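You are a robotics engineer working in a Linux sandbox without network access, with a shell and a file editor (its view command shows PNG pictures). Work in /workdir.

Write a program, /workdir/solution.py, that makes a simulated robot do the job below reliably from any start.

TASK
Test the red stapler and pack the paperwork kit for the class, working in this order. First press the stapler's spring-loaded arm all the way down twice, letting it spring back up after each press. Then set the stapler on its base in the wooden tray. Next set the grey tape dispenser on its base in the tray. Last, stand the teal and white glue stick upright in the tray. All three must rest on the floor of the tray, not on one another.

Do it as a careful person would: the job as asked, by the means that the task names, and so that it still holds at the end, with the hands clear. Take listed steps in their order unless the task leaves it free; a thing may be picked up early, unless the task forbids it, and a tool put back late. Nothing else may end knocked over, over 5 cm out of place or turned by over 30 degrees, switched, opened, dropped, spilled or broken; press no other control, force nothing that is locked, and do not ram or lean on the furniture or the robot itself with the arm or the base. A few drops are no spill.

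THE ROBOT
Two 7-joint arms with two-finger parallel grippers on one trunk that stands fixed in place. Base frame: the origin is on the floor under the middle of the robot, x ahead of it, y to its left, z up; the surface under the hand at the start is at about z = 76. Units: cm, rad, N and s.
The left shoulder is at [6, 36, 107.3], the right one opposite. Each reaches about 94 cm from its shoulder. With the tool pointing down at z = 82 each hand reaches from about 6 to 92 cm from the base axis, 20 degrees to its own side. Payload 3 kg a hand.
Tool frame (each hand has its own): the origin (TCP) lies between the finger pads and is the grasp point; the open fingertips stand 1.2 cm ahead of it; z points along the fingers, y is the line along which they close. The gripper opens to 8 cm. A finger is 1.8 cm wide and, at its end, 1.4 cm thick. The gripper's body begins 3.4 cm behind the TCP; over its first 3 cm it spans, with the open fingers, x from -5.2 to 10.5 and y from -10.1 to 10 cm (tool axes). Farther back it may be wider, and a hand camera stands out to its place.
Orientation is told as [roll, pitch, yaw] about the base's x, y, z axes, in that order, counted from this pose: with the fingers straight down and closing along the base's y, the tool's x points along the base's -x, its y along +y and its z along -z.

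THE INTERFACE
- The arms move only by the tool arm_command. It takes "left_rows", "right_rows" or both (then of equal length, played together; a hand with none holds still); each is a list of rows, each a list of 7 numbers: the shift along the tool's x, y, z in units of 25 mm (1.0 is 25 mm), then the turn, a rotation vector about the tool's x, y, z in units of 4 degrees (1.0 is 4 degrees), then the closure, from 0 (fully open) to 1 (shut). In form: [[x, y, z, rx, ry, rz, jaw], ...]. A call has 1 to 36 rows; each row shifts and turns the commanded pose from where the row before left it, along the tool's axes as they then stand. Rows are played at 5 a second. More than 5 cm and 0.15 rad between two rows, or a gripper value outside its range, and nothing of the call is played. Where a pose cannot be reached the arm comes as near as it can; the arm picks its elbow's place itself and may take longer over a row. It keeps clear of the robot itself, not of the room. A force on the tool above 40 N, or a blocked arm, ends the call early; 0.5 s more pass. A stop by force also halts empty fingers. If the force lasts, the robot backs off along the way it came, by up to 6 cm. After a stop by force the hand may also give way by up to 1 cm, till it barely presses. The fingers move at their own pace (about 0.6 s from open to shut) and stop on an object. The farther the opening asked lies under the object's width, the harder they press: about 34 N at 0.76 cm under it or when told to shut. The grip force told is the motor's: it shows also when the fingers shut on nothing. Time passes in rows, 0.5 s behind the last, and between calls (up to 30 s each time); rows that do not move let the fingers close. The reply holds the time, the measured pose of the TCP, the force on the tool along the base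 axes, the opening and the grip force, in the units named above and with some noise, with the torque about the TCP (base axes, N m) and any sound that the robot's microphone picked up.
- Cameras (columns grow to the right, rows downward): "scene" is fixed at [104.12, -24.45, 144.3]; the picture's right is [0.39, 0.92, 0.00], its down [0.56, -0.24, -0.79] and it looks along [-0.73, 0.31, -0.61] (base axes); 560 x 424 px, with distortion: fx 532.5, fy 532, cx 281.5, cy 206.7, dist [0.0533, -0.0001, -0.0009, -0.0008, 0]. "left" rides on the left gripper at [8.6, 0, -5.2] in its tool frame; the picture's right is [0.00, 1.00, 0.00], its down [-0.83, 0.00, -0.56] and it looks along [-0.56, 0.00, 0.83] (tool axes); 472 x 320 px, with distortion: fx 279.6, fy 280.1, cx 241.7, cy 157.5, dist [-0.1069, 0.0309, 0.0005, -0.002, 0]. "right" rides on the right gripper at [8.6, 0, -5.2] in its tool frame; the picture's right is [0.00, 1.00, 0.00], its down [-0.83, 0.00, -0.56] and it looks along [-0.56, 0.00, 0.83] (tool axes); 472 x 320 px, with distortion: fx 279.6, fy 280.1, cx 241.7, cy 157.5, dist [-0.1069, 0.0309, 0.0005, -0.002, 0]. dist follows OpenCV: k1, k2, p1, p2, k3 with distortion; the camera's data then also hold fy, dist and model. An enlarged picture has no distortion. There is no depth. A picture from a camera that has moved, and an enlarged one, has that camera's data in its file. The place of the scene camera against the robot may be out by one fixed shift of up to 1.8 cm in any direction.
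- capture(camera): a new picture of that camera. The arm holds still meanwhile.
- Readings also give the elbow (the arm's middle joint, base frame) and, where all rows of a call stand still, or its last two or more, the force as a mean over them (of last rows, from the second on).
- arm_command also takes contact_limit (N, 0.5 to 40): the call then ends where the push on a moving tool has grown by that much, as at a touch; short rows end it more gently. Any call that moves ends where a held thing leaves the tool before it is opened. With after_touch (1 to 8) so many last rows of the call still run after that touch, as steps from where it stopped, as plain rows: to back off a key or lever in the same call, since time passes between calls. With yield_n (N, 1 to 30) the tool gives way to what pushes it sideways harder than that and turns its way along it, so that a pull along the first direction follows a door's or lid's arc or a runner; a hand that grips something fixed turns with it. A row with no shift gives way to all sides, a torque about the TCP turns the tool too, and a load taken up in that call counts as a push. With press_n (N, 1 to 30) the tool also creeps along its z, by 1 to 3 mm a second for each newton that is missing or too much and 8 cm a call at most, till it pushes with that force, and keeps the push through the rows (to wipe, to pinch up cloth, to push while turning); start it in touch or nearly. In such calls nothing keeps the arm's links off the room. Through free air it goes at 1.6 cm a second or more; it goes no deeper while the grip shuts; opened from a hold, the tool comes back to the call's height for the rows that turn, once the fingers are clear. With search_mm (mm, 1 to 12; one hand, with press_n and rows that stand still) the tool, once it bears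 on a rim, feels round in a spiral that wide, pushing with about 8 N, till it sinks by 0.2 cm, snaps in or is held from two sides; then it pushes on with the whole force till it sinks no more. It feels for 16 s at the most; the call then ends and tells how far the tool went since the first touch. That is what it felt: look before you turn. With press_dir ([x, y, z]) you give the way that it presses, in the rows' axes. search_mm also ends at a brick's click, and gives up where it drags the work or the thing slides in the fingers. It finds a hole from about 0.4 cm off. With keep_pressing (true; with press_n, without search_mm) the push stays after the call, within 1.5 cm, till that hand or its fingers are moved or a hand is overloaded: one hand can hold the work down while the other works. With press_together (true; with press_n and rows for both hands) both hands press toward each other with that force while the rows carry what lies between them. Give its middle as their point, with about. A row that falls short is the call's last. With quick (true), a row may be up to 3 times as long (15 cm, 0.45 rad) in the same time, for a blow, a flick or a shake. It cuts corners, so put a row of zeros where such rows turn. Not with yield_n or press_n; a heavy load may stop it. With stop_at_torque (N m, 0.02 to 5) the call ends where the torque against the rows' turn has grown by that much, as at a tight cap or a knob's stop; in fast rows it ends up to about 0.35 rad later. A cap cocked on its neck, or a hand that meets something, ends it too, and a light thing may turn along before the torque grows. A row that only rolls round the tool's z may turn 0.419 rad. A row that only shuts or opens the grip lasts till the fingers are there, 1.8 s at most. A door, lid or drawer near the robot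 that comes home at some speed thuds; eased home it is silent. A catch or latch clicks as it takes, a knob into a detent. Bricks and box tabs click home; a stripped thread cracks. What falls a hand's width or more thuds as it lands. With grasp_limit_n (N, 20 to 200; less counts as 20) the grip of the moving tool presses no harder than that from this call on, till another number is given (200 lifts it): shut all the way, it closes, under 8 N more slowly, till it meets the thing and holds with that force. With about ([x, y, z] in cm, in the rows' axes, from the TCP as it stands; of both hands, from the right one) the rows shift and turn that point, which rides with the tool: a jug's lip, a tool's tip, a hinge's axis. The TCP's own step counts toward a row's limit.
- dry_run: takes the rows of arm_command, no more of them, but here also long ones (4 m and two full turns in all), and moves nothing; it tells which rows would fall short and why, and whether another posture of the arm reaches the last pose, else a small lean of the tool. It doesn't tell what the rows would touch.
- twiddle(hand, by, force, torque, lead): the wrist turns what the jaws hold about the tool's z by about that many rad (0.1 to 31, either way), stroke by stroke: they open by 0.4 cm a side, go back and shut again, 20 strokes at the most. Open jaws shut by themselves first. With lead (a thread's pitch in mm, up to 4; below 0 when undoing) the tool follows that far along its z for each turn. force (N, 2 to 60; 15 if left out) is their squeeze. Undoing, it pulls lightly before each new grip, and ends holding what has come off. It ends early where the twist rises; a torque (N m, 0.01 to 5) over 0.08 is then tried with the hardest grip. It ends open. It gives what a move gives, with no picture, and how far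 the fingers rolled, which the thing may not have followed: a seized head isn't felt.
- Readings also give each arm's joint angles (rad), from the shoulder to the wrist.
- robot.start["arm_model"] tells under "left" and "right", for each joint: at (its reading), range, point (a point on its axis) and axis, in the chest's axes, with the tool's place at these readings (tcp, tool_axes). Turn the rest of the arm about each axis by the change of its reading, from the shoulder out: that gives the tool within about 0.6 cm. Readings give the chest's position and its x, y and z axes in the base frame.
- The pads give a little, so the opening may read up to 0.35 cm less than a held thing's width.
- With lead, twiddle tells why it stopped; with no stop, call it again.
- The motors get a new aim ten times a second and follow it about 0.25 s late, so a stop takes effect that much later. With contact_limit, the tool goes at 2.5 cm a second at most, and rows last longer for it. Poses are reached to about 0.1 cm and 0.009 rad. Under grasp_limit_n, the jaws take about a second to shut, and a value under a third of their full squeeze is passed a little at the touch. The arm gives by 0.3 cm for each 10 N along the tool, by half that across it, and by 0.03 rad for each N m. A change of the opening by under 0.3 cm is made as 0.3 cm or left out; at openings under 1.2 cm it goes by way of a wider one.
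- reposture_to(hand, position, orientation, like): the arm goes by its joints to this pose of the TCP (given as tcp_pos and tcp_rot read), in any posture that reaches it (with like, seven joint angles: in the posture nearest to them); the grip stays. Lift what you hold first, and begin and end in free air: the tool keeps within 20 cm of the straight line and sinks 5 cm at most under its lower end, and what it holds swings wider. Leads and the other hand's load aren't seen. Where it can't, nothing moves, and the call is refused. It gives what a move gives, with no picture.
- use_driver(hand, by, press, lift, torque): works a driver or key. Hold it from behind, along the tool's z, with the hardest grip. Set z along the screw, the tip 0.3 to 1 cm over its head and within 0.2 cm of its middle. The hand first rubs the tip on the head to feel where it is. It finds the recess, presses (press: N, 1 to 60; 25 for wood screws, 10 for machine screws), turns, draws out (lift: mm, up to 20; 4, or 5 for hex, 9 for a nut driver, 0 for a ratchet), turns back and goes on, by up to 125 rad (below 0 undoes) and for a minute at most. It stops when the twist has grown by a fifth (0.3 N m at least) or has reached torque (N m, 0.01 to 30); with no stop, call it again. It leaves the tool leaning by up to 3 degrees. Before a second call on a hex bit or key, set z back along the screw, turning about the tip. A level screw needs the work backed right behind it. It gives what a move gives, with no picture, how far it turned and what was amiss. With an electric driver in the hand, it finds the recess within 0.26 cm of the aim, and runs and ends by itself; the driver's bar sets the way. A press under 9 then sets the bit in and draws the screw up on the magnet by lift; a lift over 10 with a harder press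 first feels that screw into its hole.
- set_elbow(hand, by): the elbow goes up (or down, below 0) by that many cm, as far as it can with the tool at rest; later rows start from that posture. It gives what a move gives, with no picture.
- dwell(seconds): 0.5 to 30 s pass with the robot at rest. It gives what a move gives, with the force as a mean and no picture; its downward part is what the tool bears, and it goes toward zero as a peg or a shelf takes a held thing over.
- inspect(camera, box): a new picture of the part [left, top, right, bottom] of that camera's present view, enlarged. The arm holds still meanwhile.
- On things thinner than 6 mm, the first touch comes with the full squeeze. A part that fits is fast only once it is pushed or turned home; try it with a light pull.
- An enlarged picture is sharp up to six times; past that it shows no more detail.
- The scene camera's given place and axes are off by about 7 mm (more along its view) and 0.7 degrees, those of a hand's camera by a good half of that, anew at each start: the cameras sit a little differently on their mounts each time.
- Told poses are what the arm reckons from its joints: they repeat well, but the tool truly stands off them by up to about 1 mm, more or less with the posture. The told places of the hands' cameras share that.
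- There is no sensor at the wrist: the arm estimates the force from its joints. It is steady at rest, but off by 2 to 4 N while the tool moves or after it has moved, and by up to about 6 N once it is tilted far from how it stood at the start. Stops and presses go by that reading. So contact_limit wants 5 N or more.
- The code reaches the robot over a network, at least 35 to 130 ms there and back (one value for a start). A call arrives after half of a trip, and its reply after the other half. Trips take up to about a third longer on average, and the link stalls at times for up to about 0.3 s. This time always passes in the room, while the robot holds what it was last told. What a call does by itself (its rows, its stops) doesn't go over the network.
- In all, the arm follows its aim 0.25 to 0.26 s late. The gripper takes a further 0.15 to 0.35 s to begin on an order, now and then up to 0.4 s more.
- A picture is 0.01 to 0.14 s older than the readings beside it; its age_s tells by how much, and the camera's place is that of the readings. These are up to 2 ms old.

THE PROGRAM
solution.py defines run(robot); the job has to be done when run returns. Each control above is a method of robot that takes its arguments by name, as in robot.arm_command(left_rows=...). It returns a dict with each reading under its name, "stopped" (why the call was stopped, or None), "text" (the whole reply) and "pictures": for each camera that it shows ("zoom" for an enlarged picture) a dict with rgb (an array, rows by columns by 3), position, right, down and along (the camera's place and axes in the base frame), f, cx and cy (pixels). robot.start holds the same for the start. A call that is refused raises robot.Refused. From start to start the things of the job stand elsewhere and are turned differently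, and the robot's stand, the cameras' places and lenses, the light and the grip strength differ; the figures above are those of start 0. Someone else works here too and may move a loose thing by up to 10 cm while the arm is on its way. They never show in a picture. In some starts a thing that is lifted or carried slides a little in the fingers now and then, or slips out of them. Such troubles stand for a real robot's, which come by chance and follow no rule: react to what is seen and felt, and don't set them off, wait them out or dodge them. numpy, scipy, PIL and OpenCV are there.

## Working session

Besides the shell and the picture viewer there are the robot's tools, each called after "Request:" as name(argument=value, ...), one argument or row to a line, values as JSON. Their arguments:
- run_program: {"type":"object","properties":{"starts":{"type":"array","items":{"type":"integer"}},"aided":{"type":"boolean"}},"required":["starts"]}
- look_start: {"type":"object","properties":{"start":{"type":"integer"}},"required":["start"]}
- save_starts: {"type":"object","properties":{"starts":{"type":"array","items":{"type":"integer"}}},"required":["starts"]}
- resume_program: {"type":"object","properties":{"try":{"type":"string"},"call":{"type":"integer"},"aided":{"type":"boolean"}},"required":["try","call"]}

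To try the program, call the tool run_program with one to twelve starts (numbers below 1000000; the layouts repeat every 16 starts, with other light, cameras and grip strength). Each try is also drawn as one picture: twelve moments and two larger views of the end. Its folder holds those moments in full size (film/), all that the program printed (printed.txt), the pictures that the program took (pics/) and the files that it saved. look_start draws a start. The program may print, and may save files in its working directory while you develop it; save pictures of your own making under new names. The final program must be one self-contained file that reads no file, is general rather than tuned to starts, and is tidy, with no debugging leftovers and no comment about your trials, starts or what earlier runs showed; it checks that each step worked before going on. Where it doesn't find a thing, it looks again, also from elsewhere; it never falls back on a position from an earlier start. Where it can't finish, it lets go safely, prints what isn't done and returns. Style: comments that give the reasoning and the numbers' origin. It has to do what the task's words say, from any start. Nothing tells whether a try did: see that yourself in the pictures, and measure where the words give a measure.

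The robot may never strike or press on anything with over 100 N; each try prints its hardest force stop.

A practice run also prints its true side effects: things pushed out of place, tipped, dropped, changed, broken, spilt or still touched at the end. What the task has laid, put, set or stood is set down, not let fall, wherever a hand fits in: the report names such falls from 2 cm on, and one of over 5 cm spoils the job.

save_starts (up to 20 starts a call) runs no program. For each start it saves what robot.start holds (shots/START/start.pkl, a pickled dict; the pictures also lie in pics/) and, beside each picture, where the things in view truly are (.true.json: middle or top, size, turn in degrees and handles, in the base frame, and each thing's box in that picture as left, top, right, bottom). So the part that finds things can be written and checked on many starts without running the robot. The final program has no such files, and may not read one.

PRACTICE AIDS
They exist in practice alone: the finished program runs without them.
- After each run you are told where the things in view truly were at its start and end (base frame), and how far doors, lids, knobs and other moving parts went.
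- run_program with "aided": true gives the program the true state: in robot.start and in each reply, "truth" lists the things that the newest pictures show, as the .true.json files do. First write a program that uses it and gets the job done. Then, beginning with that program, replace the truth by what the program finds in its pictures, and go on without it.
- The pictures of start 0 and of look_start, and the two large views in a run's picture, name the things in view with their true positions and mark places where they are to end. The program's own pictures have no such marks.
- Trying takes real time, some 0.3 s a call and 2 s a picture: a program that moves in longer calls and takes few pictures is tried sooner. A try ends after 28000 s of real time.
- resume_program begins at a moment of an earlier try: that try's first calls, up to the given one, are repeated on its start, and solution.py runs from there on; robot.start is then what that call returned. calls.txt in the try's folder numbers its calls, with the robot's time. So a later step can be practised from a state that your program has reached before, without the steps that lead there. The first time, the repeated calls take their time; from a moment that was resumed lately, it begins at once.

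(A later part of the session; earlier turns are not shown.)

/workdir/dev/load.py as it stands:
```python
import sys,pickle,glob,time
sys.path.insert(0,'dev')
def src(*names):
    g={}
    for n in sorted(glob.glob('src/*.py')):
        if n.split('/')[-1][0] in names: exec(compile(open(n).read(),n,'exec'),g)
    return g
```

```bash
cd /workdir && cat src/h_job.py dev/tail.py build.py
```

```text
# ---------------------------------------------------------------- the job

# Both hands look at once, 24 cm to either side of these aims: straight down, then from the left and from
# the right. From some 35 cm up, that shows the table from both arms' sides and each thing several times.
SURVEY = ((57, 0, 112, 0.0, 0.4), (60, 12, 108, -1.2, 0.0), (60, -12, 108, 1.2, 0.0))
SEARCH = ((55, 0), (55, 35), (55, -35), (80, 0), (75, 35), (75, -35))       # spots that cover the reach
CRUISE = TABLE + 16.0                       # the fingers are then 5 cm over the tallest thing
FOUND = 0.45                                # true sightings score 0.6 or more, lookalikes 0.4 or less
ATTEMPTS = 8


class Unfinished(Exception):
    """The job can't be taken further."""


class Job:
    def __init__(self, robot):
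        self.arms = Arms(robot)
        self.poses = {}                     # where each thing was last seen
        self.holding = None                 # (hand, thing, its pose in the tool frame, the aim it was taken at)
        self.false_alarms = 0
        self.presses = 0
        self.packed = []

    # ---- moving about

    def rise(self, hand):
        here = self.arms.aim(hand)
        if here[2] < CRUISE - 1:
            # Drawing back along leaning fingers also brings a stretched arm in.
            self.arms.move(hand, backed(here, (CRUISE - here[2]) / max(math.cos(here[4]), 0.7)))

    def park(self, hand):
        """Takes a hand out to its own side, clear of all that the other one may have to reach."""
        side = SIDES[hand]
        aim = np.array([44.0, 54.0 * side, 104.0, -0.6 * side, 0.0])
        if np.linalg.norm(self.arms.aim(hand)[:3] - aim[:3]) > 5:
            self.rise(hand)
            self.arms.move(hand, aim, 4.5)

    def reachable(self, hand, aims):
        """Makes way for this hand and asks the robot whether it can go through the aims."""
        self.park("left" if hand == "right" else "right")
        self.rise(hand)
        return self.arms.can_reach(hand, aims)

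    # ---- looking

    def survey(self):
        views = []
        for aim in SURVEY:
            self.arms.play({hand: self.arms.rows(hand, [np.add(aim, [0, 24 * side, 0, 0, 0])], 4.0, 0.13)
                            for hand, side in SIDES.items()})
            views += [self.arms.look(hand) for hand in SIDES]
        self.arms.mounts = calibrate(views)
        for view in views:
            view.remount(self.arms.mounts[view.hand])
        for thing in (TRAY, *KIT):
            sighting = self.sight(views, thing)
            if sighting.score > FOUND and sighting.shown > 1.8:
                self.poses[thing] = sighting.pose
            else:
                self.find(thing, sighting.pose)

    def sight(self, views, thing):
        if thing is TRAY:
            views = [view.without(points for points, _ in obstacles(self.poses, TRAY)) for view in views]
        return locate(views, thing, self.poses.get(TRAY))

    def look_round(self, spot, distance, twists=(0.9, 0.0, -0.9)):
        """Views of a spot from several sides, by the hand that gets there more easily."""
        target, options = np.r_[spot[:2], TABLE + 3], {}
        for hand in SIDES:
            aims = []
            for twist in twists:
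                tools = [tool_pose(np.r_[target, easy_yaw(hand, target) + (twist + 0.5) * SIDES[hand], pitch])
                         for pitch in (0.0, -0.25, -0.5)]
                tools = [Pose(apply(tool, -CAMERA - distance * CAMERA_LOOKS), tool.R) for tool in tools]
                aims.append(min((aim_for(hand, tool) for tool in tools), key=lambda aim: effort(hand, aim)))
            options[hand] = aims
        hand = min(SIDES, key=lambda hand: sum(min(effort(hand, aim), 9) for aim in options[hand]))
        views = []
        self.arms.set_fingers(hand, OPEN)
        for aim in options[hand]:
            if self.reachable(hand, [aim]):
                self.arms.move(hand, aim)
                views.append(self.arms.look(hand))
        return views

    def find(self, thing, last):
        """Looks for a thing from several sides: where it was last seen, then all over the table."""
        spots = [np.array(spot, float) for spot in SEARCH]
        if last is not None:
            spots = [last.p[:2]] + sorted(spots, key=lambda spot: np.linalg.norm(spot - last.p[:2]))
        for spot in spots:
            # What shows only at the rim of the views is looked at again from nearer by.
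            for distance, twists in ((36 if thing is TRAY else 30, (0.9, 0.0, -0.9)), (34, (-1.3, -0.4, 0.5))):
                views = self.look_round(spot, distance, twists)
                sighting = self.sight(views, thing) if views else Sighting(0.0, 0.0, None)
                if sighting.score > FOUND and sighting.shown > 1.5:
                    self.poses[thing] = sighting.pose
                    return views
                if sighting.score < 0.2:
                    break
                spot = sighting.pose.p[:2]
        raise Unfinished(f"the {thing.name} can't be found")

    def confirm(self, hand, thing, tolerance, whole=True):
        """Checks in a new picture that the thing is still in its place; a whole view also refines the place."""
        view = self.arms.look(hand)
        sighting = fit([view], thing, self.poses[thing])
        shift = displacement(thing, sighting.pose, self.poses[thing])
        # A glint can spoil one view again and again: ask less each time that nothing had moved after all.
        if sighting.score < FOUND - 0.2 * self.false_alarms or (sighting.score > 0.2 and shift > tolerance):
            raise Setback(f"the {thing.name} is not where it was")
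        if whole and sighting.score > FOUND:
            self.poses[thing] = sighting.pose
        return view

    def aim_again(self, hand, aim, thing, point):
        """The aim, brought up to date with the thing's newest pose."""
        choices = [choice for side, choice in aims_at(thing, self.poses[thing], point) if side == hand]
        return min(choices, key=lambda choice: abs(choice - aim)[3:].sum())

    def hover_aim(self, hand, aim, thing):
        """Over the thing's middle and 4 cm to the camera's side, so that all of it shows beyond the fingers."""
        middle = apply(self.poses[thing], np.multiply(thing.grip, UP))
        return backed(np.r_[middle, aim[3:]], 12.0, 4.0)

    # ---- pressing the stapler

    def press(self):
        """Presses the arm down with the shut fingers, as many times as are still missing."""
        point = np.array([PRESS_AT, 0.0, PRESSED_TOP + 1.2])        # the fingertips are 1.2 cm ahead of the TCP
        for _, hand, aim in ranked(aims_at(STAPLER, self.poses[STAPLER], point), self.poses, STAPLER, 0.0):
            if self.reachable(hand, [self.hover_aim(hand, aim, STAPLER), aim]):
                break
        else:
            raise Unfinished("the stapler is out of reach")
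        self.arms.closure[hand] = 1.0
        self.arms.move(hand, self.hover_aim(hand, aim, STAPLER))
        self.confirm(hand, STAPLER, 1.5)
        while self.presses < 2:
            aim = self.aim_again(hand, aim, STAPLER, point)
            self.arms.move(hand, raised(aim, 4.5))
            if self.arms.feel(hand, raised(aim, 2.3), 0.5):          # the cover at rest is 1.5 cm over the aim
                raise Setback("something is in the way over the stapler")
            self.confirm(hand, STAPLER, 1.5, whole=False)
            self.push_home(hand, aim)
            self.presses += 1
            self.arms.move(hand, raised(aim, 4.5), 1.0)
            self.arms.move(hand, self.hover_aim(hand, aim, STAPLER))
            self.check_sprung_back(hand)

    def push_home(self, hand, aim):
        """Pushes on past the end of the stroke till the stop shows: twice the spring's force, at its height."""
        idle = self.arms.readings[hand + "_wrist_force"][2]
        rows = self.arms.rows(hand, [raised(aim, -0.6)], 0.4, 0.05)  # the arm gives 0.3 cm for each 10 N
        for _ in range(3):
            if self.arms.play({hand: rows + self.arms.still(hand, 3)}):
                break
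            force = self.arms.readings[hand + "_wrist_force"][2] - idle
            height = self.arms.aim(hand)[2] - aim[2]
            if force > 12 and abs(height) < 0.35:
                return
            if force > 12 or height < -0.35:
                break
            rows = [[0.0, 0.0, 0.2 / 2.5, 0.0, 0.0, 0.0, 1.0]]
        raise Setback("the stapler's arm was not felt to reach its stop")

    def check_sprung_back(self, hand):
        for _ in range(3):
            view = self.confirm(hand, STAPLER, 2.0)
            pose = self.poses[STAPLER]
            if fit([view], STAPLER, pose).score > fit([view], STAPLER, pressed_down(pose)).score - 0.05:
                return
            self.arms.call("dwell", seconds=1.0)
        raise Unfinished("the stapler's arm stays down")

    # ---- packing

    def pack(self, thing):
        for _, hand, grasp, route in transfers(thing, self.poses, places_for(thing, self.poses))[:12]:
            if self.reachable(hand, [self.hover_aim(hand, grasp, thing), grasp, route.way[0], route.way[-1], route.goal]):
                break
        else:
            raise Unfinished(f"the {thing.name} can't be brought into the tray")
        self.pick(hand, thing, grasp)
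        goal = self.carry([(0.0, route.slot)])
        self.set_down(goal)
        self.arms.move(hand, self.hover_aim(hand, goal, thing))
        view = self.confirm(hand, thing, 1.5)
        self.check_tray(view)
        if not self.stands_in_tray(thing):
            raise Setback(f"the {thing.name} is not in the tray")
        self.packed.append(thing)

    def pick(self, hand, thing, grasp):
        self.arms.closure[hand] = 0.0
        self.arms.move(hand, self.hover_aim(hand, grasp, thing))
        self.confirm(hand, thing, 1.5)
        self.arms.move(hand, backed(self.aim_again(hand, grasp, thing, thing.grip), 6.0))
        self.confirm(hand, thing, 0.8)
        grasp = self.aim_again(hand, grasp, thing, thing.grip)
        # A stop on the way down may be the force reading's own drift, so it is tried once more.
        if all(self.arms.feel(hand, grasp, 0.5) and self.arms.aim(hand)[2] > grasp[2] + 0.5 for _ in range(2)):
            raise Setback(f"the hand touched something on its way to the {thing.name}")
        self.confirm(hand, thing, 1.2, whole=False)
        self.arms.set_fingers(hand, 0.0)
        self.arms.play({hand: self.arms.still(hand, 2)})
        if abs(self.arms.opening(hand) - thing.width) > 0.5:
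            raise Setback(f"the fingers did not close on the {thing.name}")
        hold = compose(inverse(tool_pose(np.r_[grasp[:2], self.arms.aim(hand)[2], grasp[3:]])), self.poses[thing])
        self.holding = (hand, thing, hold, grasp)

    def check_hold(self):
        """Looks at the held thing and at the tray, and tells whether either has shifted."""
        hand, thing, hold, grasp = self.holding
        if abs(self.arms.opening(hand) - thing.width) > 0.7:
            raise Setback(f"the {thing.name} has slipped out")
        view = self.arms.look(hand)
        pose = compose(view.tool, hold)
        # Between the pads it can slide two ways and pivot; it can't move across them.
        x, y, z = view.tool.R.T
        freedom = np.array([[*0.7 * x, 0, 0, 0], [*1.5 * z, 0, 0, 0], [*0.15 * y, 0, 0, 0],
                            [*0.12 * np.cross(y, pose.p - view.tool.p), *0.12 * y]])
        starts = [Pose(pose.p - slide * UP, pose.R) for slide in (0.0, 1.2, 2.4)]
        sighting = max((fit([view], thing, start, freedom) for start in starts), key=lambda each: each.score)
        slid = (sighting.score > max(FOUND, fit([view], thing, pose, 0.2 * freedom).score + 0.1)
                and displacement(thing, sighting.pose, pose) > 0.6)
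        if slid:
            pose = sighting.pose
            self.holding = (hand, thing, compose(inverse(view.tool), pose), grasp)
        self.poses[thing] = pose
        self.check_tray(view)
        return slid

    def check_tray(self, view):
        view = view.without(points for points, _ in obstacles(self.poses, TRAY))
        sighting = fit([view], TRAY, self.poses[TRAY])
        if sighting.shown > 0.12 and sighting.score < 0.3 - 0.2 * self.false_alarms:
            raise Setback("the tray is not where it was")
        if sighting.shown > 0.55 and sighting.score > 0.6:
            self.poses[TRAY] = sighting.pose

    def carry(self, places):
        """Takes the held thing to above one of the places, and gives the aim at which it will stand there."""
        for _ in range(5):
            hand, thing, hold, _ = self.holding
            found = routes(hand, self.arms.aim(hand), thing, hold, self.poses, places)
            route = min(found, key=lambda each: each.cost, default=None)
            if route is None:
                break
            for leg in [route.way[:1]] + np.array_split(route.way[1:], math.ceil(len(route.way) / 7)):
                # Gently: 5 cm a second straight up, 10 cm a second along the way.
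                stopped = self.arms.play({hand: self.arms.rows(hand, leg, 1.0 if len(leg) == 1 else 2.0, 0.1)})
                if stopped or np.linalg.norm(self.arms.aim(hand)[:3] - leg[-1, :3]) > 1.0:
                    raise Setback(stopped or f"the {hand} hand fell short")
                if self.check_hold():
                    break
            else:
                return route.goal
        raise Setback(f"the {thing.name} can't be set down as it is held")

    def lower(self, hand, goal):
        """Lowers the held thing till it bears on something, and tells how far over the goal that is."""
        for depth in (0.6, 1.5):
            if self.arms.feel(hand, raised(goal, -depth), 0.25):
                break
        return self.arms.aim(hand)[2] - goal[2]

    def set_down(self, goal):
        hand, thing, hold, _ = self.holding
        level = compose(tool_pose(goal), hold).p[2]
        for _ in range(3):
            if self.lower(hand, goal) < 0.5:
                break
            # Too high: it has slid in the fingers, or stands on something, or the force reading drifted.
            self.check_hold()
            if apply(self.poses[thing], thing.corners())[:, 2].min() < level + 0.5:
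                break
        else:
            raise Setback(f"the {thing.name} met something on its way down")
        self.let_go(level)

    def let_go(self, level):
        hand, thing, hold, _ = self.holding
        pose = compose(self.arms.pose(hand), hold)
        self.poses[thing] = standing(*pose.p[:2], heading(pose), level)
        self.holding = None
        self.arms.set_fingers(hand, thing.width + RELEASE)
        self.arms.move(hand, raised(self.arms.aim(hand), 5.0), 1.5)
        self.arms.closure[hand] = 0.0

    def stands_in_tray(self, thing):
        pose = self.poses[thing]
        return (tilt(pose) < 0.1 and abs(pose.p[2] - FLOOR) < 0.5
                and within_walls(apply(pose, thing.corners()), self.poses[TRAY], 0.6))

    # ---- coping

    def free_hands(self):
        """Puts what is still held back where it was taken, and lifts both hands, open, off the work."""
        if self.holding:
            hand, thing, hold, grasp = self.holding
            try:
                if abs(self.arms.opening(hand) - thing.width) < 0.7:
                    way = way_to(self.arms.aim(hand), grasp, thing, hold, self.poses)
                    if not self.arms.play({hand: self.arms.rows(hand, way, 1.5, 0.1)}):
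                        self.lower(hand, grasp)
                        self.let_go(TABLE)
            except Setback:
                pass
            if self.holding:
                self.poses[thing] = compose(self.arms.pose(hand), hold)
                self.holding = None
        for hand in SIDES:
            if self.arms.aim(hand)[2] < CRUISE - 1:
                if self.arms.opening(hand) > 1.0:
                    self.arms.set_fingers(hand, self.arms.opening(hand) + RELEASE)
                self.rise(hand)

    def recover(self, thing):
        """After a setback: frees the hands, then finds the thing and the tray anew."""
        self.free_hands()
        before = dict(self.poses)
        views = self.find(thing, before[thing])
        if self.sight_again(views, TRAY) is None:
            self.find(TRAY, before[TRAY])
        moved = max(displacement(each, before[each], self.poses[each]) for each in (thing, TRAY))
        self.false_alarms = self.false_alarms + 1 if moved < 0.8 else 0

    def sight_again(self, views, thing):
        sighting = self.sight(views, thing)
        if sighting.score > FOUND and sighting.shown > 1.0:
            self.poses[thing] = sighting.pose
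            return sighting
        return None

    def persist(self, thing, step):
        self.false_alarms = 0
        for attempt in range(ATTEMPTS):
            try:
                if attempt:
                    self.recover(thing)
                return step()
            except Setback as setback:
                print(f"Setback: {setback}")
        raise Unfinished(f"the {thing.name} gave one setback after another")

    def run(self):
        self.survey()
        self.persist(STAPLER, self.press)
        for thing in KIT:
            self.persist(thing, lambda: self.pack(thing))
        for hand in SIDES:
            self.park(hand)


def run(robot):
    job = Job(robot)
    try:
        job.run()
        print("Done: the stapler is tested and the kit is packed.")
    except (Unfinished, Setback) as reason:
        job.free_hands()
        missing = ["press the stapler twice"] * (job.presses < 2)
        missing += [f"set the {thing.name} in the tray" for thing in KIT if thing not in job.packed]
        print(f"Stopped, as {reason}. Not done: {'; '.join(missing) or 'clear the hands'}.")


# ---- DEV ONLY
import pickle as _pk, time as _time, traceback as _tb, builtins as _bi
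_LOG = open('trace.txt', 'w'); _VIEWS = []; _TRUTH = {}; _ST = {'n': 0, 't': 0, 'job': None, 'rel': None}
_NAMES = {'stapler': STAPLER, 'tape dispenser': DISPENSER, 'glue stick': GLUE, 'wooden project tray': TRAY}
np.set_printoptions(precision=2, suppress=True, linewidth=200)
def _log(*a): _bi.print(_ST['n'], _ST['t'], *a, file=_LOG, flush=True)
def print(*a): _log('PRINT', *a); _bi.print(_ST['n'], _ST['t'], *[str(x)[:110] for x in a])
class _Robot:
    def __init__(s, r): s.r = r; s.start = r.start; s.Refused = r.Refused; s.note(r.start)
    def note(s, rep):
        _ST['t'] = rep.get('time', _ST['t']); t = rep.get('truth'); job = _ST['job']
        if t:
            if isinstance(t, dict): t = t.get('things', t)
            for x in t:
                o = _TRUTH.get(x['name']); _TRUTH[x['name']] = x
                if x['name'] == 'stapler arm' and o and abs(o['now'] - x['now']) > .7: _log('HINGE', x['now'])
                if x['name'] in _NAMES and o and job:
                    if job.holding and job.holding[1] is _NAMES[x['name']]:
                        h = job.holding[0]
                        if h + '_tcp_pos' in rep:
                            R = Rotation.from_euler('xyz', rep[h + '_tcp_rot']).as_matrix() @ TOOL_DOWN; rel = R.T @ (np.array(x['centre']) - rep[h + '_tcp_pos'])
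                            if _ST['rel'] is None or np.abs(rel - _ST['rel'][0]).max() > .35 or abs(x['tilt'] - _ST['rel'][1]) > 2:
                                _log('HELD' if _ST['rel'] is None else 'SLID', x['name'], rel, 'tilt', x['tilt'], x['foot_top_z'], rep[h + '_width']); _ST['rel'] = (rel, x['tilt'])
                    elif np.abs(np.array(x['centre']) - o['centre']).max() > .35: _log('MOVED', x['name'], o['centre'], o['yaw'], '->', x['centre'], x['yaw'], 'tilt', x['tilt'])
        if job and not job.holding: _ST['rel'] = None
        for l in rep['text'].split('\n'):
            if l.startswith(('heard', 'left hand', 'right hand')) or (l.startswith('stopped') and 'as was asked' not in l): _log('TEXT', l[:220])
    def __getattr__(s, k):
        def f(**a):
            rep = getattr(s.r, k)(**a); _ST['n'] += 1; s.note(rep)
            if k == 'capture': _ST['pic'] = rep['pictures'][a['camera']]
            if k == 'dry_run' and not _ST.get('dry'): _ST['dry'] = 1; _log('DRY', {q: v for q, v in rep.items() if q not in ('truth', 'pictures')})
            return rep
        return f
def _wrap(cls, name, after=None):
    g = getattr(cls, name)
    def f(s, *a, **k):
        if not after: _log('>', name, *[x.name if isinstance(x, Thing) else x for x in a if isinstance(x, (Thing, str, np.ndarray))])
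        r = g(s, *a, **k)
        if after: after(s, r, *a)
        return r
    setattr(cls, name, f)
def _seen(s, v, hand):
    job = _ST['job']; _VIEWS.append(dict(n=_ST['n'], tag=_tb.extract_stack()[-3].name, hand=hand, pic=_ST['pic'], pose=tuple(v.tool), opening=v.opening, mount=s.mounts[hand], truth=dict(_TRUTH), poses={t.name: tuple(p) for t, p in job.poses.items()}))
_wrap(Arms, 'look', _seen)
for _n in ('find', 'press', 'push_home', 'pack', 'pick', 'carry', 'set_down', 'let_go', 'recover', 'erect', 'inspect'):
    if hasattr(Job, _n): _wrap(Job, _n)
_wrap(Arms, 'feel', lambda s, r, h, aim, st: _log('feel', r, 'dz', (s.aim(h) - aim)[:3], s.readings[h + '_wrist_force']))
def _err(thing, pose):
    x = [t for n, t in _TRUTH.items() if _NAMES.get(n) is thing]
    if not x or pose is None: return ''
    return 'err %s %.0f' % (apply(pose, [0, 0, 1.6 if thing is STAPLER else thing.size[2] / 2]) - x[0]['centre'], 0 if thing is GLUE else math.degrees(wrap((heading(pose) - math.radians(x[0]['yaw'])) * (2 if thing is TRAY else 1)) / (2 if thing is TRAY else 1)))
_fit, _locate = fit, locate
def fit(views, thing, pose, *a):
    r = _fit(views, thing, pose, *a); who = _tb.extract_stack()[-2].name
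    if who not in ('locate', '<genexpr>'): _log('  fit', who, thing.name, '%.2f (%.2f) shift %.2f' % (r.score, r.shown, displacement(thing, r.pose, pose)), _err(thing, r.pose))
    return r
def locate(views, thing, *a):
    r = _locate(views, thing, *a); _log('  locate', thing.name, '%.2f (%.2f)' % (r.score, r.shown), '' if r.pose is None else '%s tilt %.0f' % (r.pose.p, math.degrees(tilt(r.pose))), _err(thing, r.pose)); return r
_wrap(Job, 'push_home', lambda s, r, h, aim: _log('pressed', s.arms.aim(h)[2] - aim[2], s.arms.readings[h + '_wrist_force']))
_wrap(Job, '__init__', lambda s, r, *a: _ST.update(job=s))
_run = run
def run(robot):
    try: _run(_Robot(robot))
    finally:
        _log('END cpu', round(_time.process_time(), 1), {n: (t['centre'], t['tilt']) for n, t in _TRUTH.items() if n in _NAMES}); _pk.dump(_VIEWS, open('log.pkl', 'wb'))
import glob,sys
parts=[open(f).read().strip('\n') for f in sorted(glob.glob('src/*.py'))]
s='\n\n\n'.join(parts)+'\n'
if 'dev' in sys.argv: s+=open('dev/tail.py').read()
for a in sys.argv[1:]:
    if a.endswith('.py'): s+=open(a).read()
open('solution.py','w').write(s); print(s.count('\n'),'lines')
```

```bash
cd /workdir && python3 build.py dev && ls runs
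```

```text
1219 lines
002_start1
003_start1
004_start4
005_start0
005_start1
005_start2
005_start3
005_start5
005_start6
006_start10
006_start11
006_start12
006_start15
006_start16
006_start17
006_start19
006_start20
006_start7
006_start9
```

Request:
run_program(
  starts=[0],
  aided=true,
)

```text
start 0: the program ran to its end; ended at 217 s after 170 calls; force stops 0; side effects: none; picture: runs/007_start0/film.png
truly, at the start (base frame, cm): stapler arm middle [54.6, 26.8, 80.1], turned to -0.0 degrees (shut 0.0, open 9.0); stapler middle [54.6, 26.7, 77.6], turned 110.0 degrees; tray top [48.2, 5.0, 76.6], turned -86.0 degrees; tape dispenser middle [45.8, -25.1, 79.6], turned -133.0 degrees; glue stick middle [67.1, 12.2, 80.8], turned -77.0 degrees; braided zip pull middle [72.4, -10.1, 76.4], turned 8.0 degrees; braided zip pull middle [72.4, -4.9, 76.4], turned -6.0 degrees; flip lid middle [81.8, -4.9, 80.9], turned to -0.0 degrees (shut 0.0, open 140.0); flip lid middle [83.2, -4.8, 80.9], turned to -0.0 degrees (shut 0.0, open 140.0); wooden project tray middle [48.2, 5.0, 77.4], turned -86.0 degrees; pale pink bead box middle [81.8, -5.0, 78.4], turned -85.0 degrees; receipt pad middle [74.0, -30.0, 76.4], turned -90.0 degrees; flip lid middle [84.5, -4.6, 80.9], turned to -0.0 degrees (shut 0.0, open 140.0); silver bead box middle [83.2, -5.0, 78.4], turned -87.0 degrees; flip lid middle [85.8, -4.7, 80.9], turned to -0.0 degrees (shut 0.0, open 140.0); peach bead box middle [84.5, -4.8, 78.4], turned -85.0 degrees
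truly, at the end (base frame, cm): stapler arm middle [53.4, 2.7, 80.7], turned to -0.0 degrees (shut 0.0, open 9.0); stapler middle [53.4, 2.6, 78.2], turned 93.0 degrees; tray top [48.2, 5.0, 76.6], turned -86.0 degrees; tape dispenser middle [44.7, 2.2, 80.2], turned -86.0 degrees; glue stick middle [50.0, 13.5, 81.4], turned -75.0 degrees
truly, parts that move: stapler arm turns from 0 (shut) to 9 (open) degrees: -0 at the start, -0 to 9 on the way, -0 at the end; flip lid turns from 0 (shut) to 140 (open) degrees: -0 at the start, -0 to -0 on the way, -0 at the end; flip lid turns from 0 (shut) to 140 (open) degrees: -0 at the start, -0 to -0 on the way, -0 at the end; flip lid turns from 0 (shut) to 140 (open) degrees: -0 at the start, -0 to -0 on the way, -0 at the end; flip lid turns from 0 (shut) to 140 (open) degrees: -0 at the start, -0 to -0 on the way, -0 at the end; flip lid turns from 0 (shut) to 140 (open) degrees: -0 at the start, -0 to -0 on the way, -0 at the end
16 22.5 Setback: the stapler is not where it was
57 68.5 Setback: stopped in row 5 (left hand): the held thing left the tool; the commanded pose is now the measured on
85 100.0 Setback: the tray is not where it was
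170 216.6 Done: the stapler is tested and the kit is packed.
```

```bash
cd /workdir && cut -c1-260 runs/007_start0/trace.txt
```

```text
9 10.4   locate tray 0.78 (3.58) [48.32  5.09 76.  ] tilt 0 err [0.12 0.09 0.  ] -0
9 10.4   locate stapler 0.91 (3.00) [54.59 26.49 76.  ] tilt 0 err [-0.01 -0.21  0.  ] -0
9 10.4   locate tape dispenser 0.83 (3.00) [ 45.79 -25.11  76.  ] tilt 0 err [-0.01 -0.01  0.  ] 0
9 10.4   locate glue stick 0.82 (4.31) [67.2  12.26 76.  ] tilt 0 err [0.1  0.06 0.05] 0
9 10.4 > press
11 14.5 DRY {'stopped': None, 'text': 'every row is in reach', 'every row is in reach': ''}
13 19.4   fit confirm stapler 0.92 (0.89) shift 0.09 err [-0.03 -0.14  0.  ] -0
15 22.5 MOVED stapler [54.6, 26.7, 77.6] 110.0 -> [57.7, 32.0, 77.6] 101.0 tilt 0
15 22.5 feel False dz [ 0.02 -0.   -0.05] [0.9, 0.7, -0.5]
16 22.5 MOVED stapler [57.7, 32.0, 77.6] 101.0 -> [58.3, 33.1, 77.6] 99.0 tilt 0
16 22.5   fit confirm stapler -0.00 (0.50) shift 0.00 err [-3.73 -6.54  0.  ] 11
16 22.5 PRINT Setback: the stapler is not where it was
16 22.5 > recover stapler
17 23.9 > find stapler
27 34.0   locate stapler 0.88 (3.00) [58.4  33.13 76.  ] tilt 0 err [0.1  0.03 0.  ] -0
27 34.0   locate tray 0.93 (1.78) [48.31  4.88 76.  ] tilt 0 err [ 0.11 -0.12  0.  ] -0
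27 34.0 > press
30 36.5   fit confirm stapler 0.96 (0.87) shift 0.18 err [-0.02 -0.09  0.  ] -0
32 39.4 feel False dz [0.05 0.01 0.03] [0.6, 0.1, 0.4]
33 39.4   fit confirm stapler 0.83 (0.51) shift 0.41 err [-0.13  0.3   0.  ] -0
33 39.4 > push_home left [58.95 28.56 81.65 -1.42 -0.  ]
34 42.4 HINGE 9.0
34 42.4 TEXT heard: thud
34 42.4 pressed -0.060000000000002274 [-2.9, -2.3, 12.7]
35 44.0 HINGE -0.0
38 46.0   fit confirm stapler 0.96 (0.89) shift 0.06 err [-0.03 -0.14  0.  ] -0
38 46.0   fit check_sprung_back stapler 0.96 (0.89) shift 0.00 err [-0.03 -0.14  0.  ] -0
38 46.0   fit check_sprung_back stapler 0.46 (1.00) shift 0.40 err [ 0.05  0.2  -0.91] 1
40 49.1 feel False dz [-0.03 -0.04 -0.02] [0.1, 0.6, 0.7]
41 49.1   fit confirm stapler 0.77 (0.51) shift 0.26 err [-0.08  0.11  0.  ] -0
41 49.1 > push_home left [58.94 28.61 81.65 -1.42 -0.  ]
42 52.1 HINGE 9.0
42 52.1 TEXT heard: thud
43 53.5 pressed -0.05000000000001137 [-4.7, -1.8, 16.7]
44 55.1 HINGE -0.0
47 57.2   fit confirm stapler 0.88 (0.89) shift 0.04 err [-0.02 -0.11  0.  ] -0
47 57.2   fit check_sprung_back stapler 0.88 (0.89) shift 0.00 err [-0.02 -0.11  0.  ] -0
47 57.2   fit check_sprung_back stapler 0.47 (1.00) shift 0.35 err [ 0.03  0.23 -0.91] 1
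47 57.2 > pack stapler
48 57.2 > pick left stapler [58.28 33.09 80.   -1.42 -0.  ]
50 59.6   fit confirm stapler 0.95 (1.00) shift 0.10 err [ 0.03 -0.19  0.  ] -0
52 61.0   fit confirm stapler 0.89 (0.92) shift 0.07 err [-0.01 -0.15  0.  ] -0
53 64.1 feel False dz [ 0.04  0.   -0.01] [-0.2, 1.0, 0.4]
54 64.1   fit confirm stapler 0.88 (0.33) shift 0.20 err [-0.07  0.    0.  ] -1
56 66.7 > carry
57 68.5 HELD stapler [-0.07  0.02  6.81] tilt 0 [76.0, 79.2] 0.0
57 68.5 TEXT stopped in row 5 (left hand): the held thing left the tool; the commanded pose is now the measured one
57 68.5 PRINT Setback: stopped in row 5 (left hand): the held thing left the tool; the commanded pose is now the measured one
57 68.5 > recover stapler
58 69.7 > find stapler
68 80.2   locate stapler 0.89 (3.00) [58.39 32.88 76.  ] tilt 0 err [ 0.09 -0.12  0.  ] 0
68 80.2   locate tray 0.84 (1.31) [48.33  4.86 76.  ] tilt 0 err [ 0.13 -0.14  0.  ] -0
68 80.2 > pack stapler
69 80.2 > pick left stapler [58.39 32.88 80.   -1.41 -0.  ]
71 82.8   fit confirm stapler 0.93 (1.00) shift 0.25 err [-0.04 -0.28  0.  ] -0
73 84.2   fit confirm stapler 0.88 (0.93) shift 0.04 err [-0.01 -0.26  0.  ] -0
74 87.6 feel False dz [ 0.05 -0.03  0.03] [-0.3, -0.4, -0.1]
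75 87.6   fit confirm stapler 0.86 (0.34) shift 0.24 err [-0.07 -0.06  0.  ] -1
77 90.4 > carry
78 92.0 HELD stapler [ 0.29 -0.03  2.46] tilt 0 [80.4, 83.6] 3.55
79 92.0   fit check_hold stapler 0.78 (0.23) shift 0.05 err [ 0.07 -0.24  0.02] -0
79 92.0   fit check_tray tray 0.94 (0.11) shift 0.21 err [ 0.15 -0.13  0.  ] 0
81 94.8   fit check_hold stapler 0.72 (0.23) shift 0.08 err [ 0.05 -0.21 -0.1 ] -0
81 94.8   fit check_tray tray 0.99 (0.14) shift 0.29 err [ 0.2 -0.1  0. ] 1
83 97.6   fit check_hold stapler 0.72 (0.23) shift 0.05 err [ 0.06 -0.17 -0.02] 0
83 97.6   fit check_tray tray 0.62 (0.19) shift 0.39 err [0.16 0.03 0.  ] 1
85 100.0   fit check_hold stapler 0.81 (0.23) shift 0.07 err [-0.01 -0.24  0.03] 0
85 100.0   fit check_tray tray 0.22 (0.14) shift 0.32 err [-0.   -0.25  0.  ] 0
85 100.0 PRINT Setback: the tray is not where it was
85 100.0 > recover stapler
87 111.3 feel True dz [0.   0.1  0.67] [-0.9, 2.0, -0.5]
87 111.3 > let_go
91 115.8 > find stapler
101 126.2   locate stapler 0.89 (3.00) [58.34 32.95 76.  ] tilt 0 err [ 0.04 -0.15  0.  ] 1
101 126.2   locate tray 0.84 (1.35) [48.33  4.87 76.  ] tilt 0 err [ 0.13 -0.13 -0.  ] -0
101 126.2 > pack stapler
102 126.2 > pick left stapler [58.34 32.95 80.   -1.42 -0.  ]
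104 129.2   fit confirm stapler 0.94 (1.00) shift 0.20 err [-0.05 -0.27  0.  ] 0
106 130.6   fit confirm stapler 0.88 (0.94) shift 0.06 err [-0.08 -0.24  0.  ] 0
107 134.0 feel False dz [-0.01 -0.09  0.08] [0.5, -0.5, -0.6]
108 134.0   fit confirm stapler 0.88 (0.34) shift 0.20 err [-0.13 -0.07  0.  ] 0
110 136.8 > carry
111 138.4 HELD stapler [0.35 0.05 2.47] tilt 1 [80.3, 83.6] 3.55
112 138.4   fit check_hold stapler 0.73 (0.23) shift 0.13 err [-0.01 -0.29  0.05] 1
112 138.4   fit check_tray tray 0.94 (0.11) shift 0.20 err [ 0.13 -0.16 -0.  ] 0
114 141.2   fit check_hold stapler 0.74 (0.23) shift 0.08 err [ 0.06 -0.27  0.08] 1
114 141.2   fit check_tray tray 0.98 (0.13) shift 0.22 err [ 0.14 -0.15 -0.  ] 1
116 142.3   fit check_hold stapler 0.86 (0.23) shift 0.05 err [-0.05  0.06 -0.06] 1
116 142.3   fit check_tray tray 0.99 (0.15) shift 0.09 err [ 0.18 -0.14 -0.  ] -0
118 144.9   fit check_hold stapler 0.88 (0.23) shift 0.08 err [-0.13  0.03 -0.05] 0
118 144.9   fit check_tray tray 0.61 (0.18) shift 0.65 err [ 0.26 -0.13 -0.  ] -2
120 147.5   fit check_hold stapler 0.95 (0.23) shift 0.06 err [-0.1   0.03  0.01] 1
120 147.5   fit check_tray tray 0.26 (0.14) shift 0.24 err [ 0.14 -0.21 -0.  ] 0
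120 147.5 > set_down [53.37  2.3  80.8  -1.51 -0.06]
121 151.9 feel True dz [ 0.08 -0.09  0.76] [0.5, 0.3, -2.2]
121 151.9 > let_go
125 155.7   fit confirm stapler 0.94 (1.00) shift 0.15 err [-0.08 -0.06 -0.  ] 1
125 155.7   fit check_tray tray 0.71 (0.63) shift 0.22 err [-0.03 -0.1  -0.  ] -0
125 155.7 > pack tape dispenser
127 158.8 > pick right tape dispenser [ 44.98 -26.    80.15   0.83  -0.  ]
129 161.4   fit confirm tape dispenser 0.90 (1.00) shift 0.21 err [-0.1  -0.17  0.  ] 0
131 162.6   fit confirm tape dispenser 0.94 (1.00) shift 0.09 err [-0.16 -0.18  0.  ] 0
132 166.0 feel False dz [0.01 0.02 0.04] [0.9, -0.5, 0.0]
133 166.0   fit confirm tape dispenser 0.94 (0.34) shift 0.10 err [-0.11 -0.15  0.  ] -0
135 169.1 > carry
136 170.8 HELD tape dispenser [-1.43 -0.08  0.59] tilt 0 [80.3, 87.6] 5.8
137 170.8   fit check_hold tape dispenser 0.96 (0.33) shift 0.16 err [-0.2  -0.11 -0.16] 0
137 170.8   fit check_tray tray 0.97 (0.13) shift 0.72 err [-0.22  0.26 -0.  ] 1
139 172.8   fit check_hold tape dispenser 0.96 (0.32) shift 0.12 err [-0.16 -0.19 -0.05] -0
139 172.8   fit check_tray tray 0.00 (0.00) shift 0.00 err [-0.03 -0.1  -0.  ] -0
141 174.6   fit check_hold tape dispenser 0.95 (0.32) shift 0.09 err [-0.12 -0.23 -0.02] 1
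141 174.6   fit check_tray tray 0.00 (0.00) shift 0.00 err [-0.03 -0.1  -0.  ] -0
143 176.4   fit check_hold tape dispenser 0.95 (0.32) shift 0.09 err [-0.01 -0.17 -0.05] -0
143 176.4   fit check_tray tray 0.99 (0.04) shift 0.18 err [-0.   -0.09 -0.  ] 1
143 176.4 > set_down [44.64  0.75 80.81  1.64 -0.  ]
144 180.8 feel True dz [0.04 0.06 0.63] [0.1, 2.1, -6.1]
144 180.8 > let_go
148 184.6   fit confirm tape dispenser 0.72 (1.00) shift 0.16 err [ 0.01 -0.17 -0.  ] -0
148 184.6   fit check_tray tray 0.92 (0.62) shift 0.45 err [ 0.25  0.08 -0.  ] -1
148 184.6 > pack glue stick
150 188.0 > pick left glue stick [67.2  12.26 83.3  -1.57 -0.  ]
152 191.3   fit confirm glue stick 0.98 (1.00) shift 0.25 err [-0.08 -0.11  0.05] 0
154 192.7   fit confirm glue stick 0.99 (1.00) shift 0.01 err [-0.07 -0.11  0.05] 0
155 196.0 feel False dz [ 0.05  0.   -0.07] [0.0, 1.9, 0.5]
156 196.0   fit confirm glue stick 0.99 (0.52) shift 0.04 err [-0.11 -0.1   0.05] 0
158 198.8 > carry
159 200.7 HELD glue stick [0.09 0.   2.33] tilt 1 [81.3, 91.1] 2.43
160 200.7   fit check_hold glue stick 0.99 (0.14) shift 0.03 err [-0.01 -0.09 -0.01] 0
160 200.7   fit check_tray tray 0.92 (0.29) shift 0.53 err [-0.24  0.04 -0.  ] -0
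162 202.4   fit check_hold glue stick 0.98 (0.14) shift 0.03 err [-0.02 -0.19 -0.07] 0
162 202.4   fit check_tray tray 0.98 (0.23) shift 0.51 err [-0.04 -0.03 -0.  ] 0
164 204.1   fit check_hold glue stick 0.98 (0.14) shift 0.05 err [ 0.01 -0.16 -0.03] 0
164 204.1   fit check_tray tray 0.86 (0.47) shift 0.41 err [ 0.05 -0.01 -0.  ] 0
164 204.1 > set_down [49.94 13.49 83.82 -1.53 -0.  ]
165 209.1 feel True dz [ 0.03 -0.08  0.56] [-0.7, 0.4, -0.3]
165 209.1 > let_go
169 213.9   fit confirm glue stick 0.94 (1.00) shift 0.11 err [-0.12 -0.22  0.05] 0
169 213.9   fit check_tray tray 0.86 (0.67) shift 0.34 err [ 0.    0.03 -0.  ] -0
170 216.6 PRINT Done: the stapler is tested and the kit is packed.
170 216.6 END cpu 10.3 {'stapler': ([53.4, 2.6, 78.2], 0), 'tape dispenser': ([44.7, 2.2, 80.2], 0), 'glue stick': ([50.0, 13.5, 81.4], 0), 'wooden project tray': ([48.2, 5.0, 77.4], 0)}
```

View /workdir/runs/007_start0/film.png

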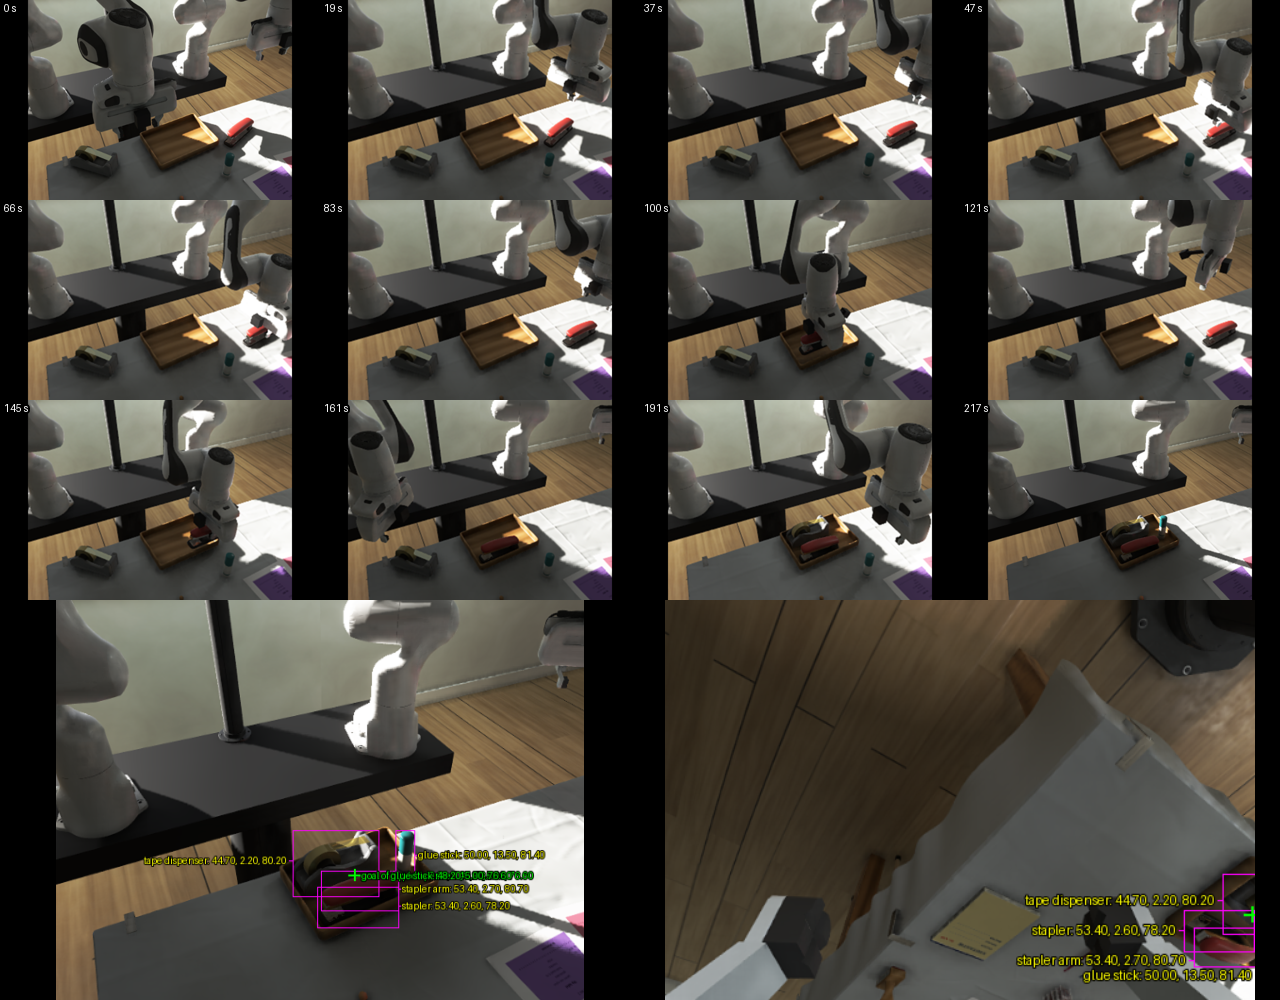

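```bash
cd /workdir && cat dev/common.py dev/mont.py; sed -n 1,60p dev/t9.py
```

```text
from load import *
globals().update(src(*'abcdefgh'))
from geo import frame
from mont import mont,lab
np.set_printoptions(precision=2,suppress=True,linewidth=200)
TN={'stapler':STAPLER,'tape dispenser':DISPENSER,'glue stick':GLUE,'wooden project tray':TRAY}
def wrapd(a,p=360): return (a+p/2)%p-p/2
def tp(T,n):
    o,R=frame(T[n])
    if n=='stapler' and 'stapler arm' in T: ax=T['stapler arm']['axis']; R=turn([0,0,math.atan2(ax[0],-ax[1])])
    return Pose(o,R)
def err(p,q,th):
    d=(p.p-q.p)@q.R
    return np.r_[d[:2],0 if th is GLUE else wrapd(np.degrees(heading(p)-heading(q)),180 if th is TRAY else 360)]
def crop(v,th,p,lbl='',S=240,reach=.8):
    e=edges([v],th,p,reach)
    if not len(e.gap): return None
    uv=v.project(e.points); u2=v.project(e.points+e.pull*e.gap[:,None]/(e.pull**2).sum(1,keepdims=True)); c=(uv.max(0)+uv.min(0))/2; h=max(np.ptp(uv,axis=0).max()*.65,30); k=S/2/h
    A=np.array([[k,0,S/2-k*c[0]],[0,k,S/2-k*c[1]]]); im=cv2.warpAffine(v.rgb.astype(np.uint8),A,(S,S)); cm=cv2.warpAffine((np.dstack([v.colour(th.colour)*200+40]*3)*v.valid[...,None]).astype(np.uint8),A,(S,S))
    for q,q2,ss in zip(uv,u2,e.strength):
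        cv2.circle(cm,tuple((q*k+A[:,2]).round().astype(int)),1,(0,255,0),-1)
        if ss>.1: cv2.circle(cm,tuple((q2*k+A[:,2]).round().astype(int)),1,(255,0,255),-1)
    return np.vstack([lab(im,lbl),cm])
import sys,pickle,numpy as np,cv2
def mont(ims,cols,path,scale=1):
    h=max(i.shape[0] for i in ims);w=max(i.shape[1] for i in ims)
    rows=-(-len(ims)//cols);W=np.zeros((rows*h,cols*w,3),np.uint8)
    for k,i in enumerate(ims): W[k//cols*h:k//cols*h+i.shape[0],k%cols*w:k%cols*w+i.shape[1]]=i
    if scale!=1: W=cv2.resize(W,None,fx=scale,fy=scale,interpolation=cv2.INTER_AREA if scale<1 else cv2.INTER_CUBIC)
    cv2.imwrite(path,W[...,::-1])
def lab(im,t):
    im=np.ascontiguousarray(im).copy(); cv2.putText(im,t,(3,14),0,0.5,(0,0,0),3);cv2.putText(im,t,(3,14),0,0.5,(255,255,0),1); return im
if __name__=='__main__':
    L=pickle.load(open(sys.argv[1],'rb'))
    sel=sys.argv[2].split(',') if len(sys.argv)>2 else None
    mont([lab(e['pic']['rgb'],e['tag']) for e in L if not sel or e['tag'] in sel],3,'pics/m.png')
from common import *
M=pickle.load(open('dev/mounts.pkl','rb')); R={}
W={'stapler':3.55,'tape dispenser':5.8,'glue stick':2.4}
for d in M:
    L=pickle.load(open(d+'/log.pkl','rb'))
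    V=[View(e['pic'],e['hand'],Pose(*e['pose']),8.0) for e in L if e['tag'][:2]=='sv']
    for v in V: v.remount(M[d][v.hand])
    T=L[5]['truth']; print(d[-7:],*['%s %.2f(%.1f) %s'%(n[0],s.score,s.shown,err(s.pose,tp(T,n),TN[n])) for n in TN for s in [locate(V,TN[n],None)]])
    for e in L:
        t=e['tag'].split('_'); 
        if t[0] in('held','over'):
            n=t[1]; th=TN[n]; tool=Pose(*e['pose']); q=tp(e['truth'],n)
            if t[0]=='held' and q.p[2]<77: continue
            v=View(e['pic'],e['hand'],tool,W[n]); v.remount(M[d][v.hand])
            nom=Pose(tool.p-q.R@np.array(th.grip),q.R); x,y,z=tool.R.T
            F=np.array([[*x*.7,0,0,0],[*z*1.5,0,0,0],[*np.cross(y*.12,nom.p-tool.p),*y*.12],[*y*.15,0,0,0]])
            s=fit([v],th,nom,F); rel=compose(inverse(q),s.pose); rv=np.degrees(Rotation.from_matrix(tool.R.T@s.pose.R@q.R.T@tool.R).as_rotvec())
            R.setdefault(n,[]).append([s.score,judge([v],th,nom).score,*(apply(s.pose,th.grip)-apply(q,th.grip))@tool.R,rv[1],displacement(th,s.pose,q)])
            if t[0]=='over':
                w=v.without([apply(tp(e['truth'],m),TN[m].corners()) for m in W]); tq=tp(e['truth'],'wooden project tray'); s=fit([w],TRAY,tq)
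                neg=[fit([w],TRAY,Pose(tq.p+[4*np.cos(a),4*np.sin(a),0],tq.R)) for a in np.arange(8)*np.pi/4]
                R.setdefault('tray '+n,[]).append([s.score,s.shown,*err(s.pose,tq,TRAY),*sorted(x.score for x in neg)[-3:]])
        if t[0] in('hover','near') and t[1]=='stapler':
            v=View(e['pic'],e['hand'],Pose(*e['pose']),8.0); v.remount(M[d][v.hand]); q=tp(e['truth'],'stapler'); R.setdefault('hinge '+t[0],[]).append([fit([v],STAPLER,q).score-fit([v],STAPLER,pressed_down(q)).score])
for k in R:
    a=np.array(R[k]); print(k); print(a if k[:4]=='tray' else np.array([a.min(0),np.median(a,0),a.max(0)]))
```

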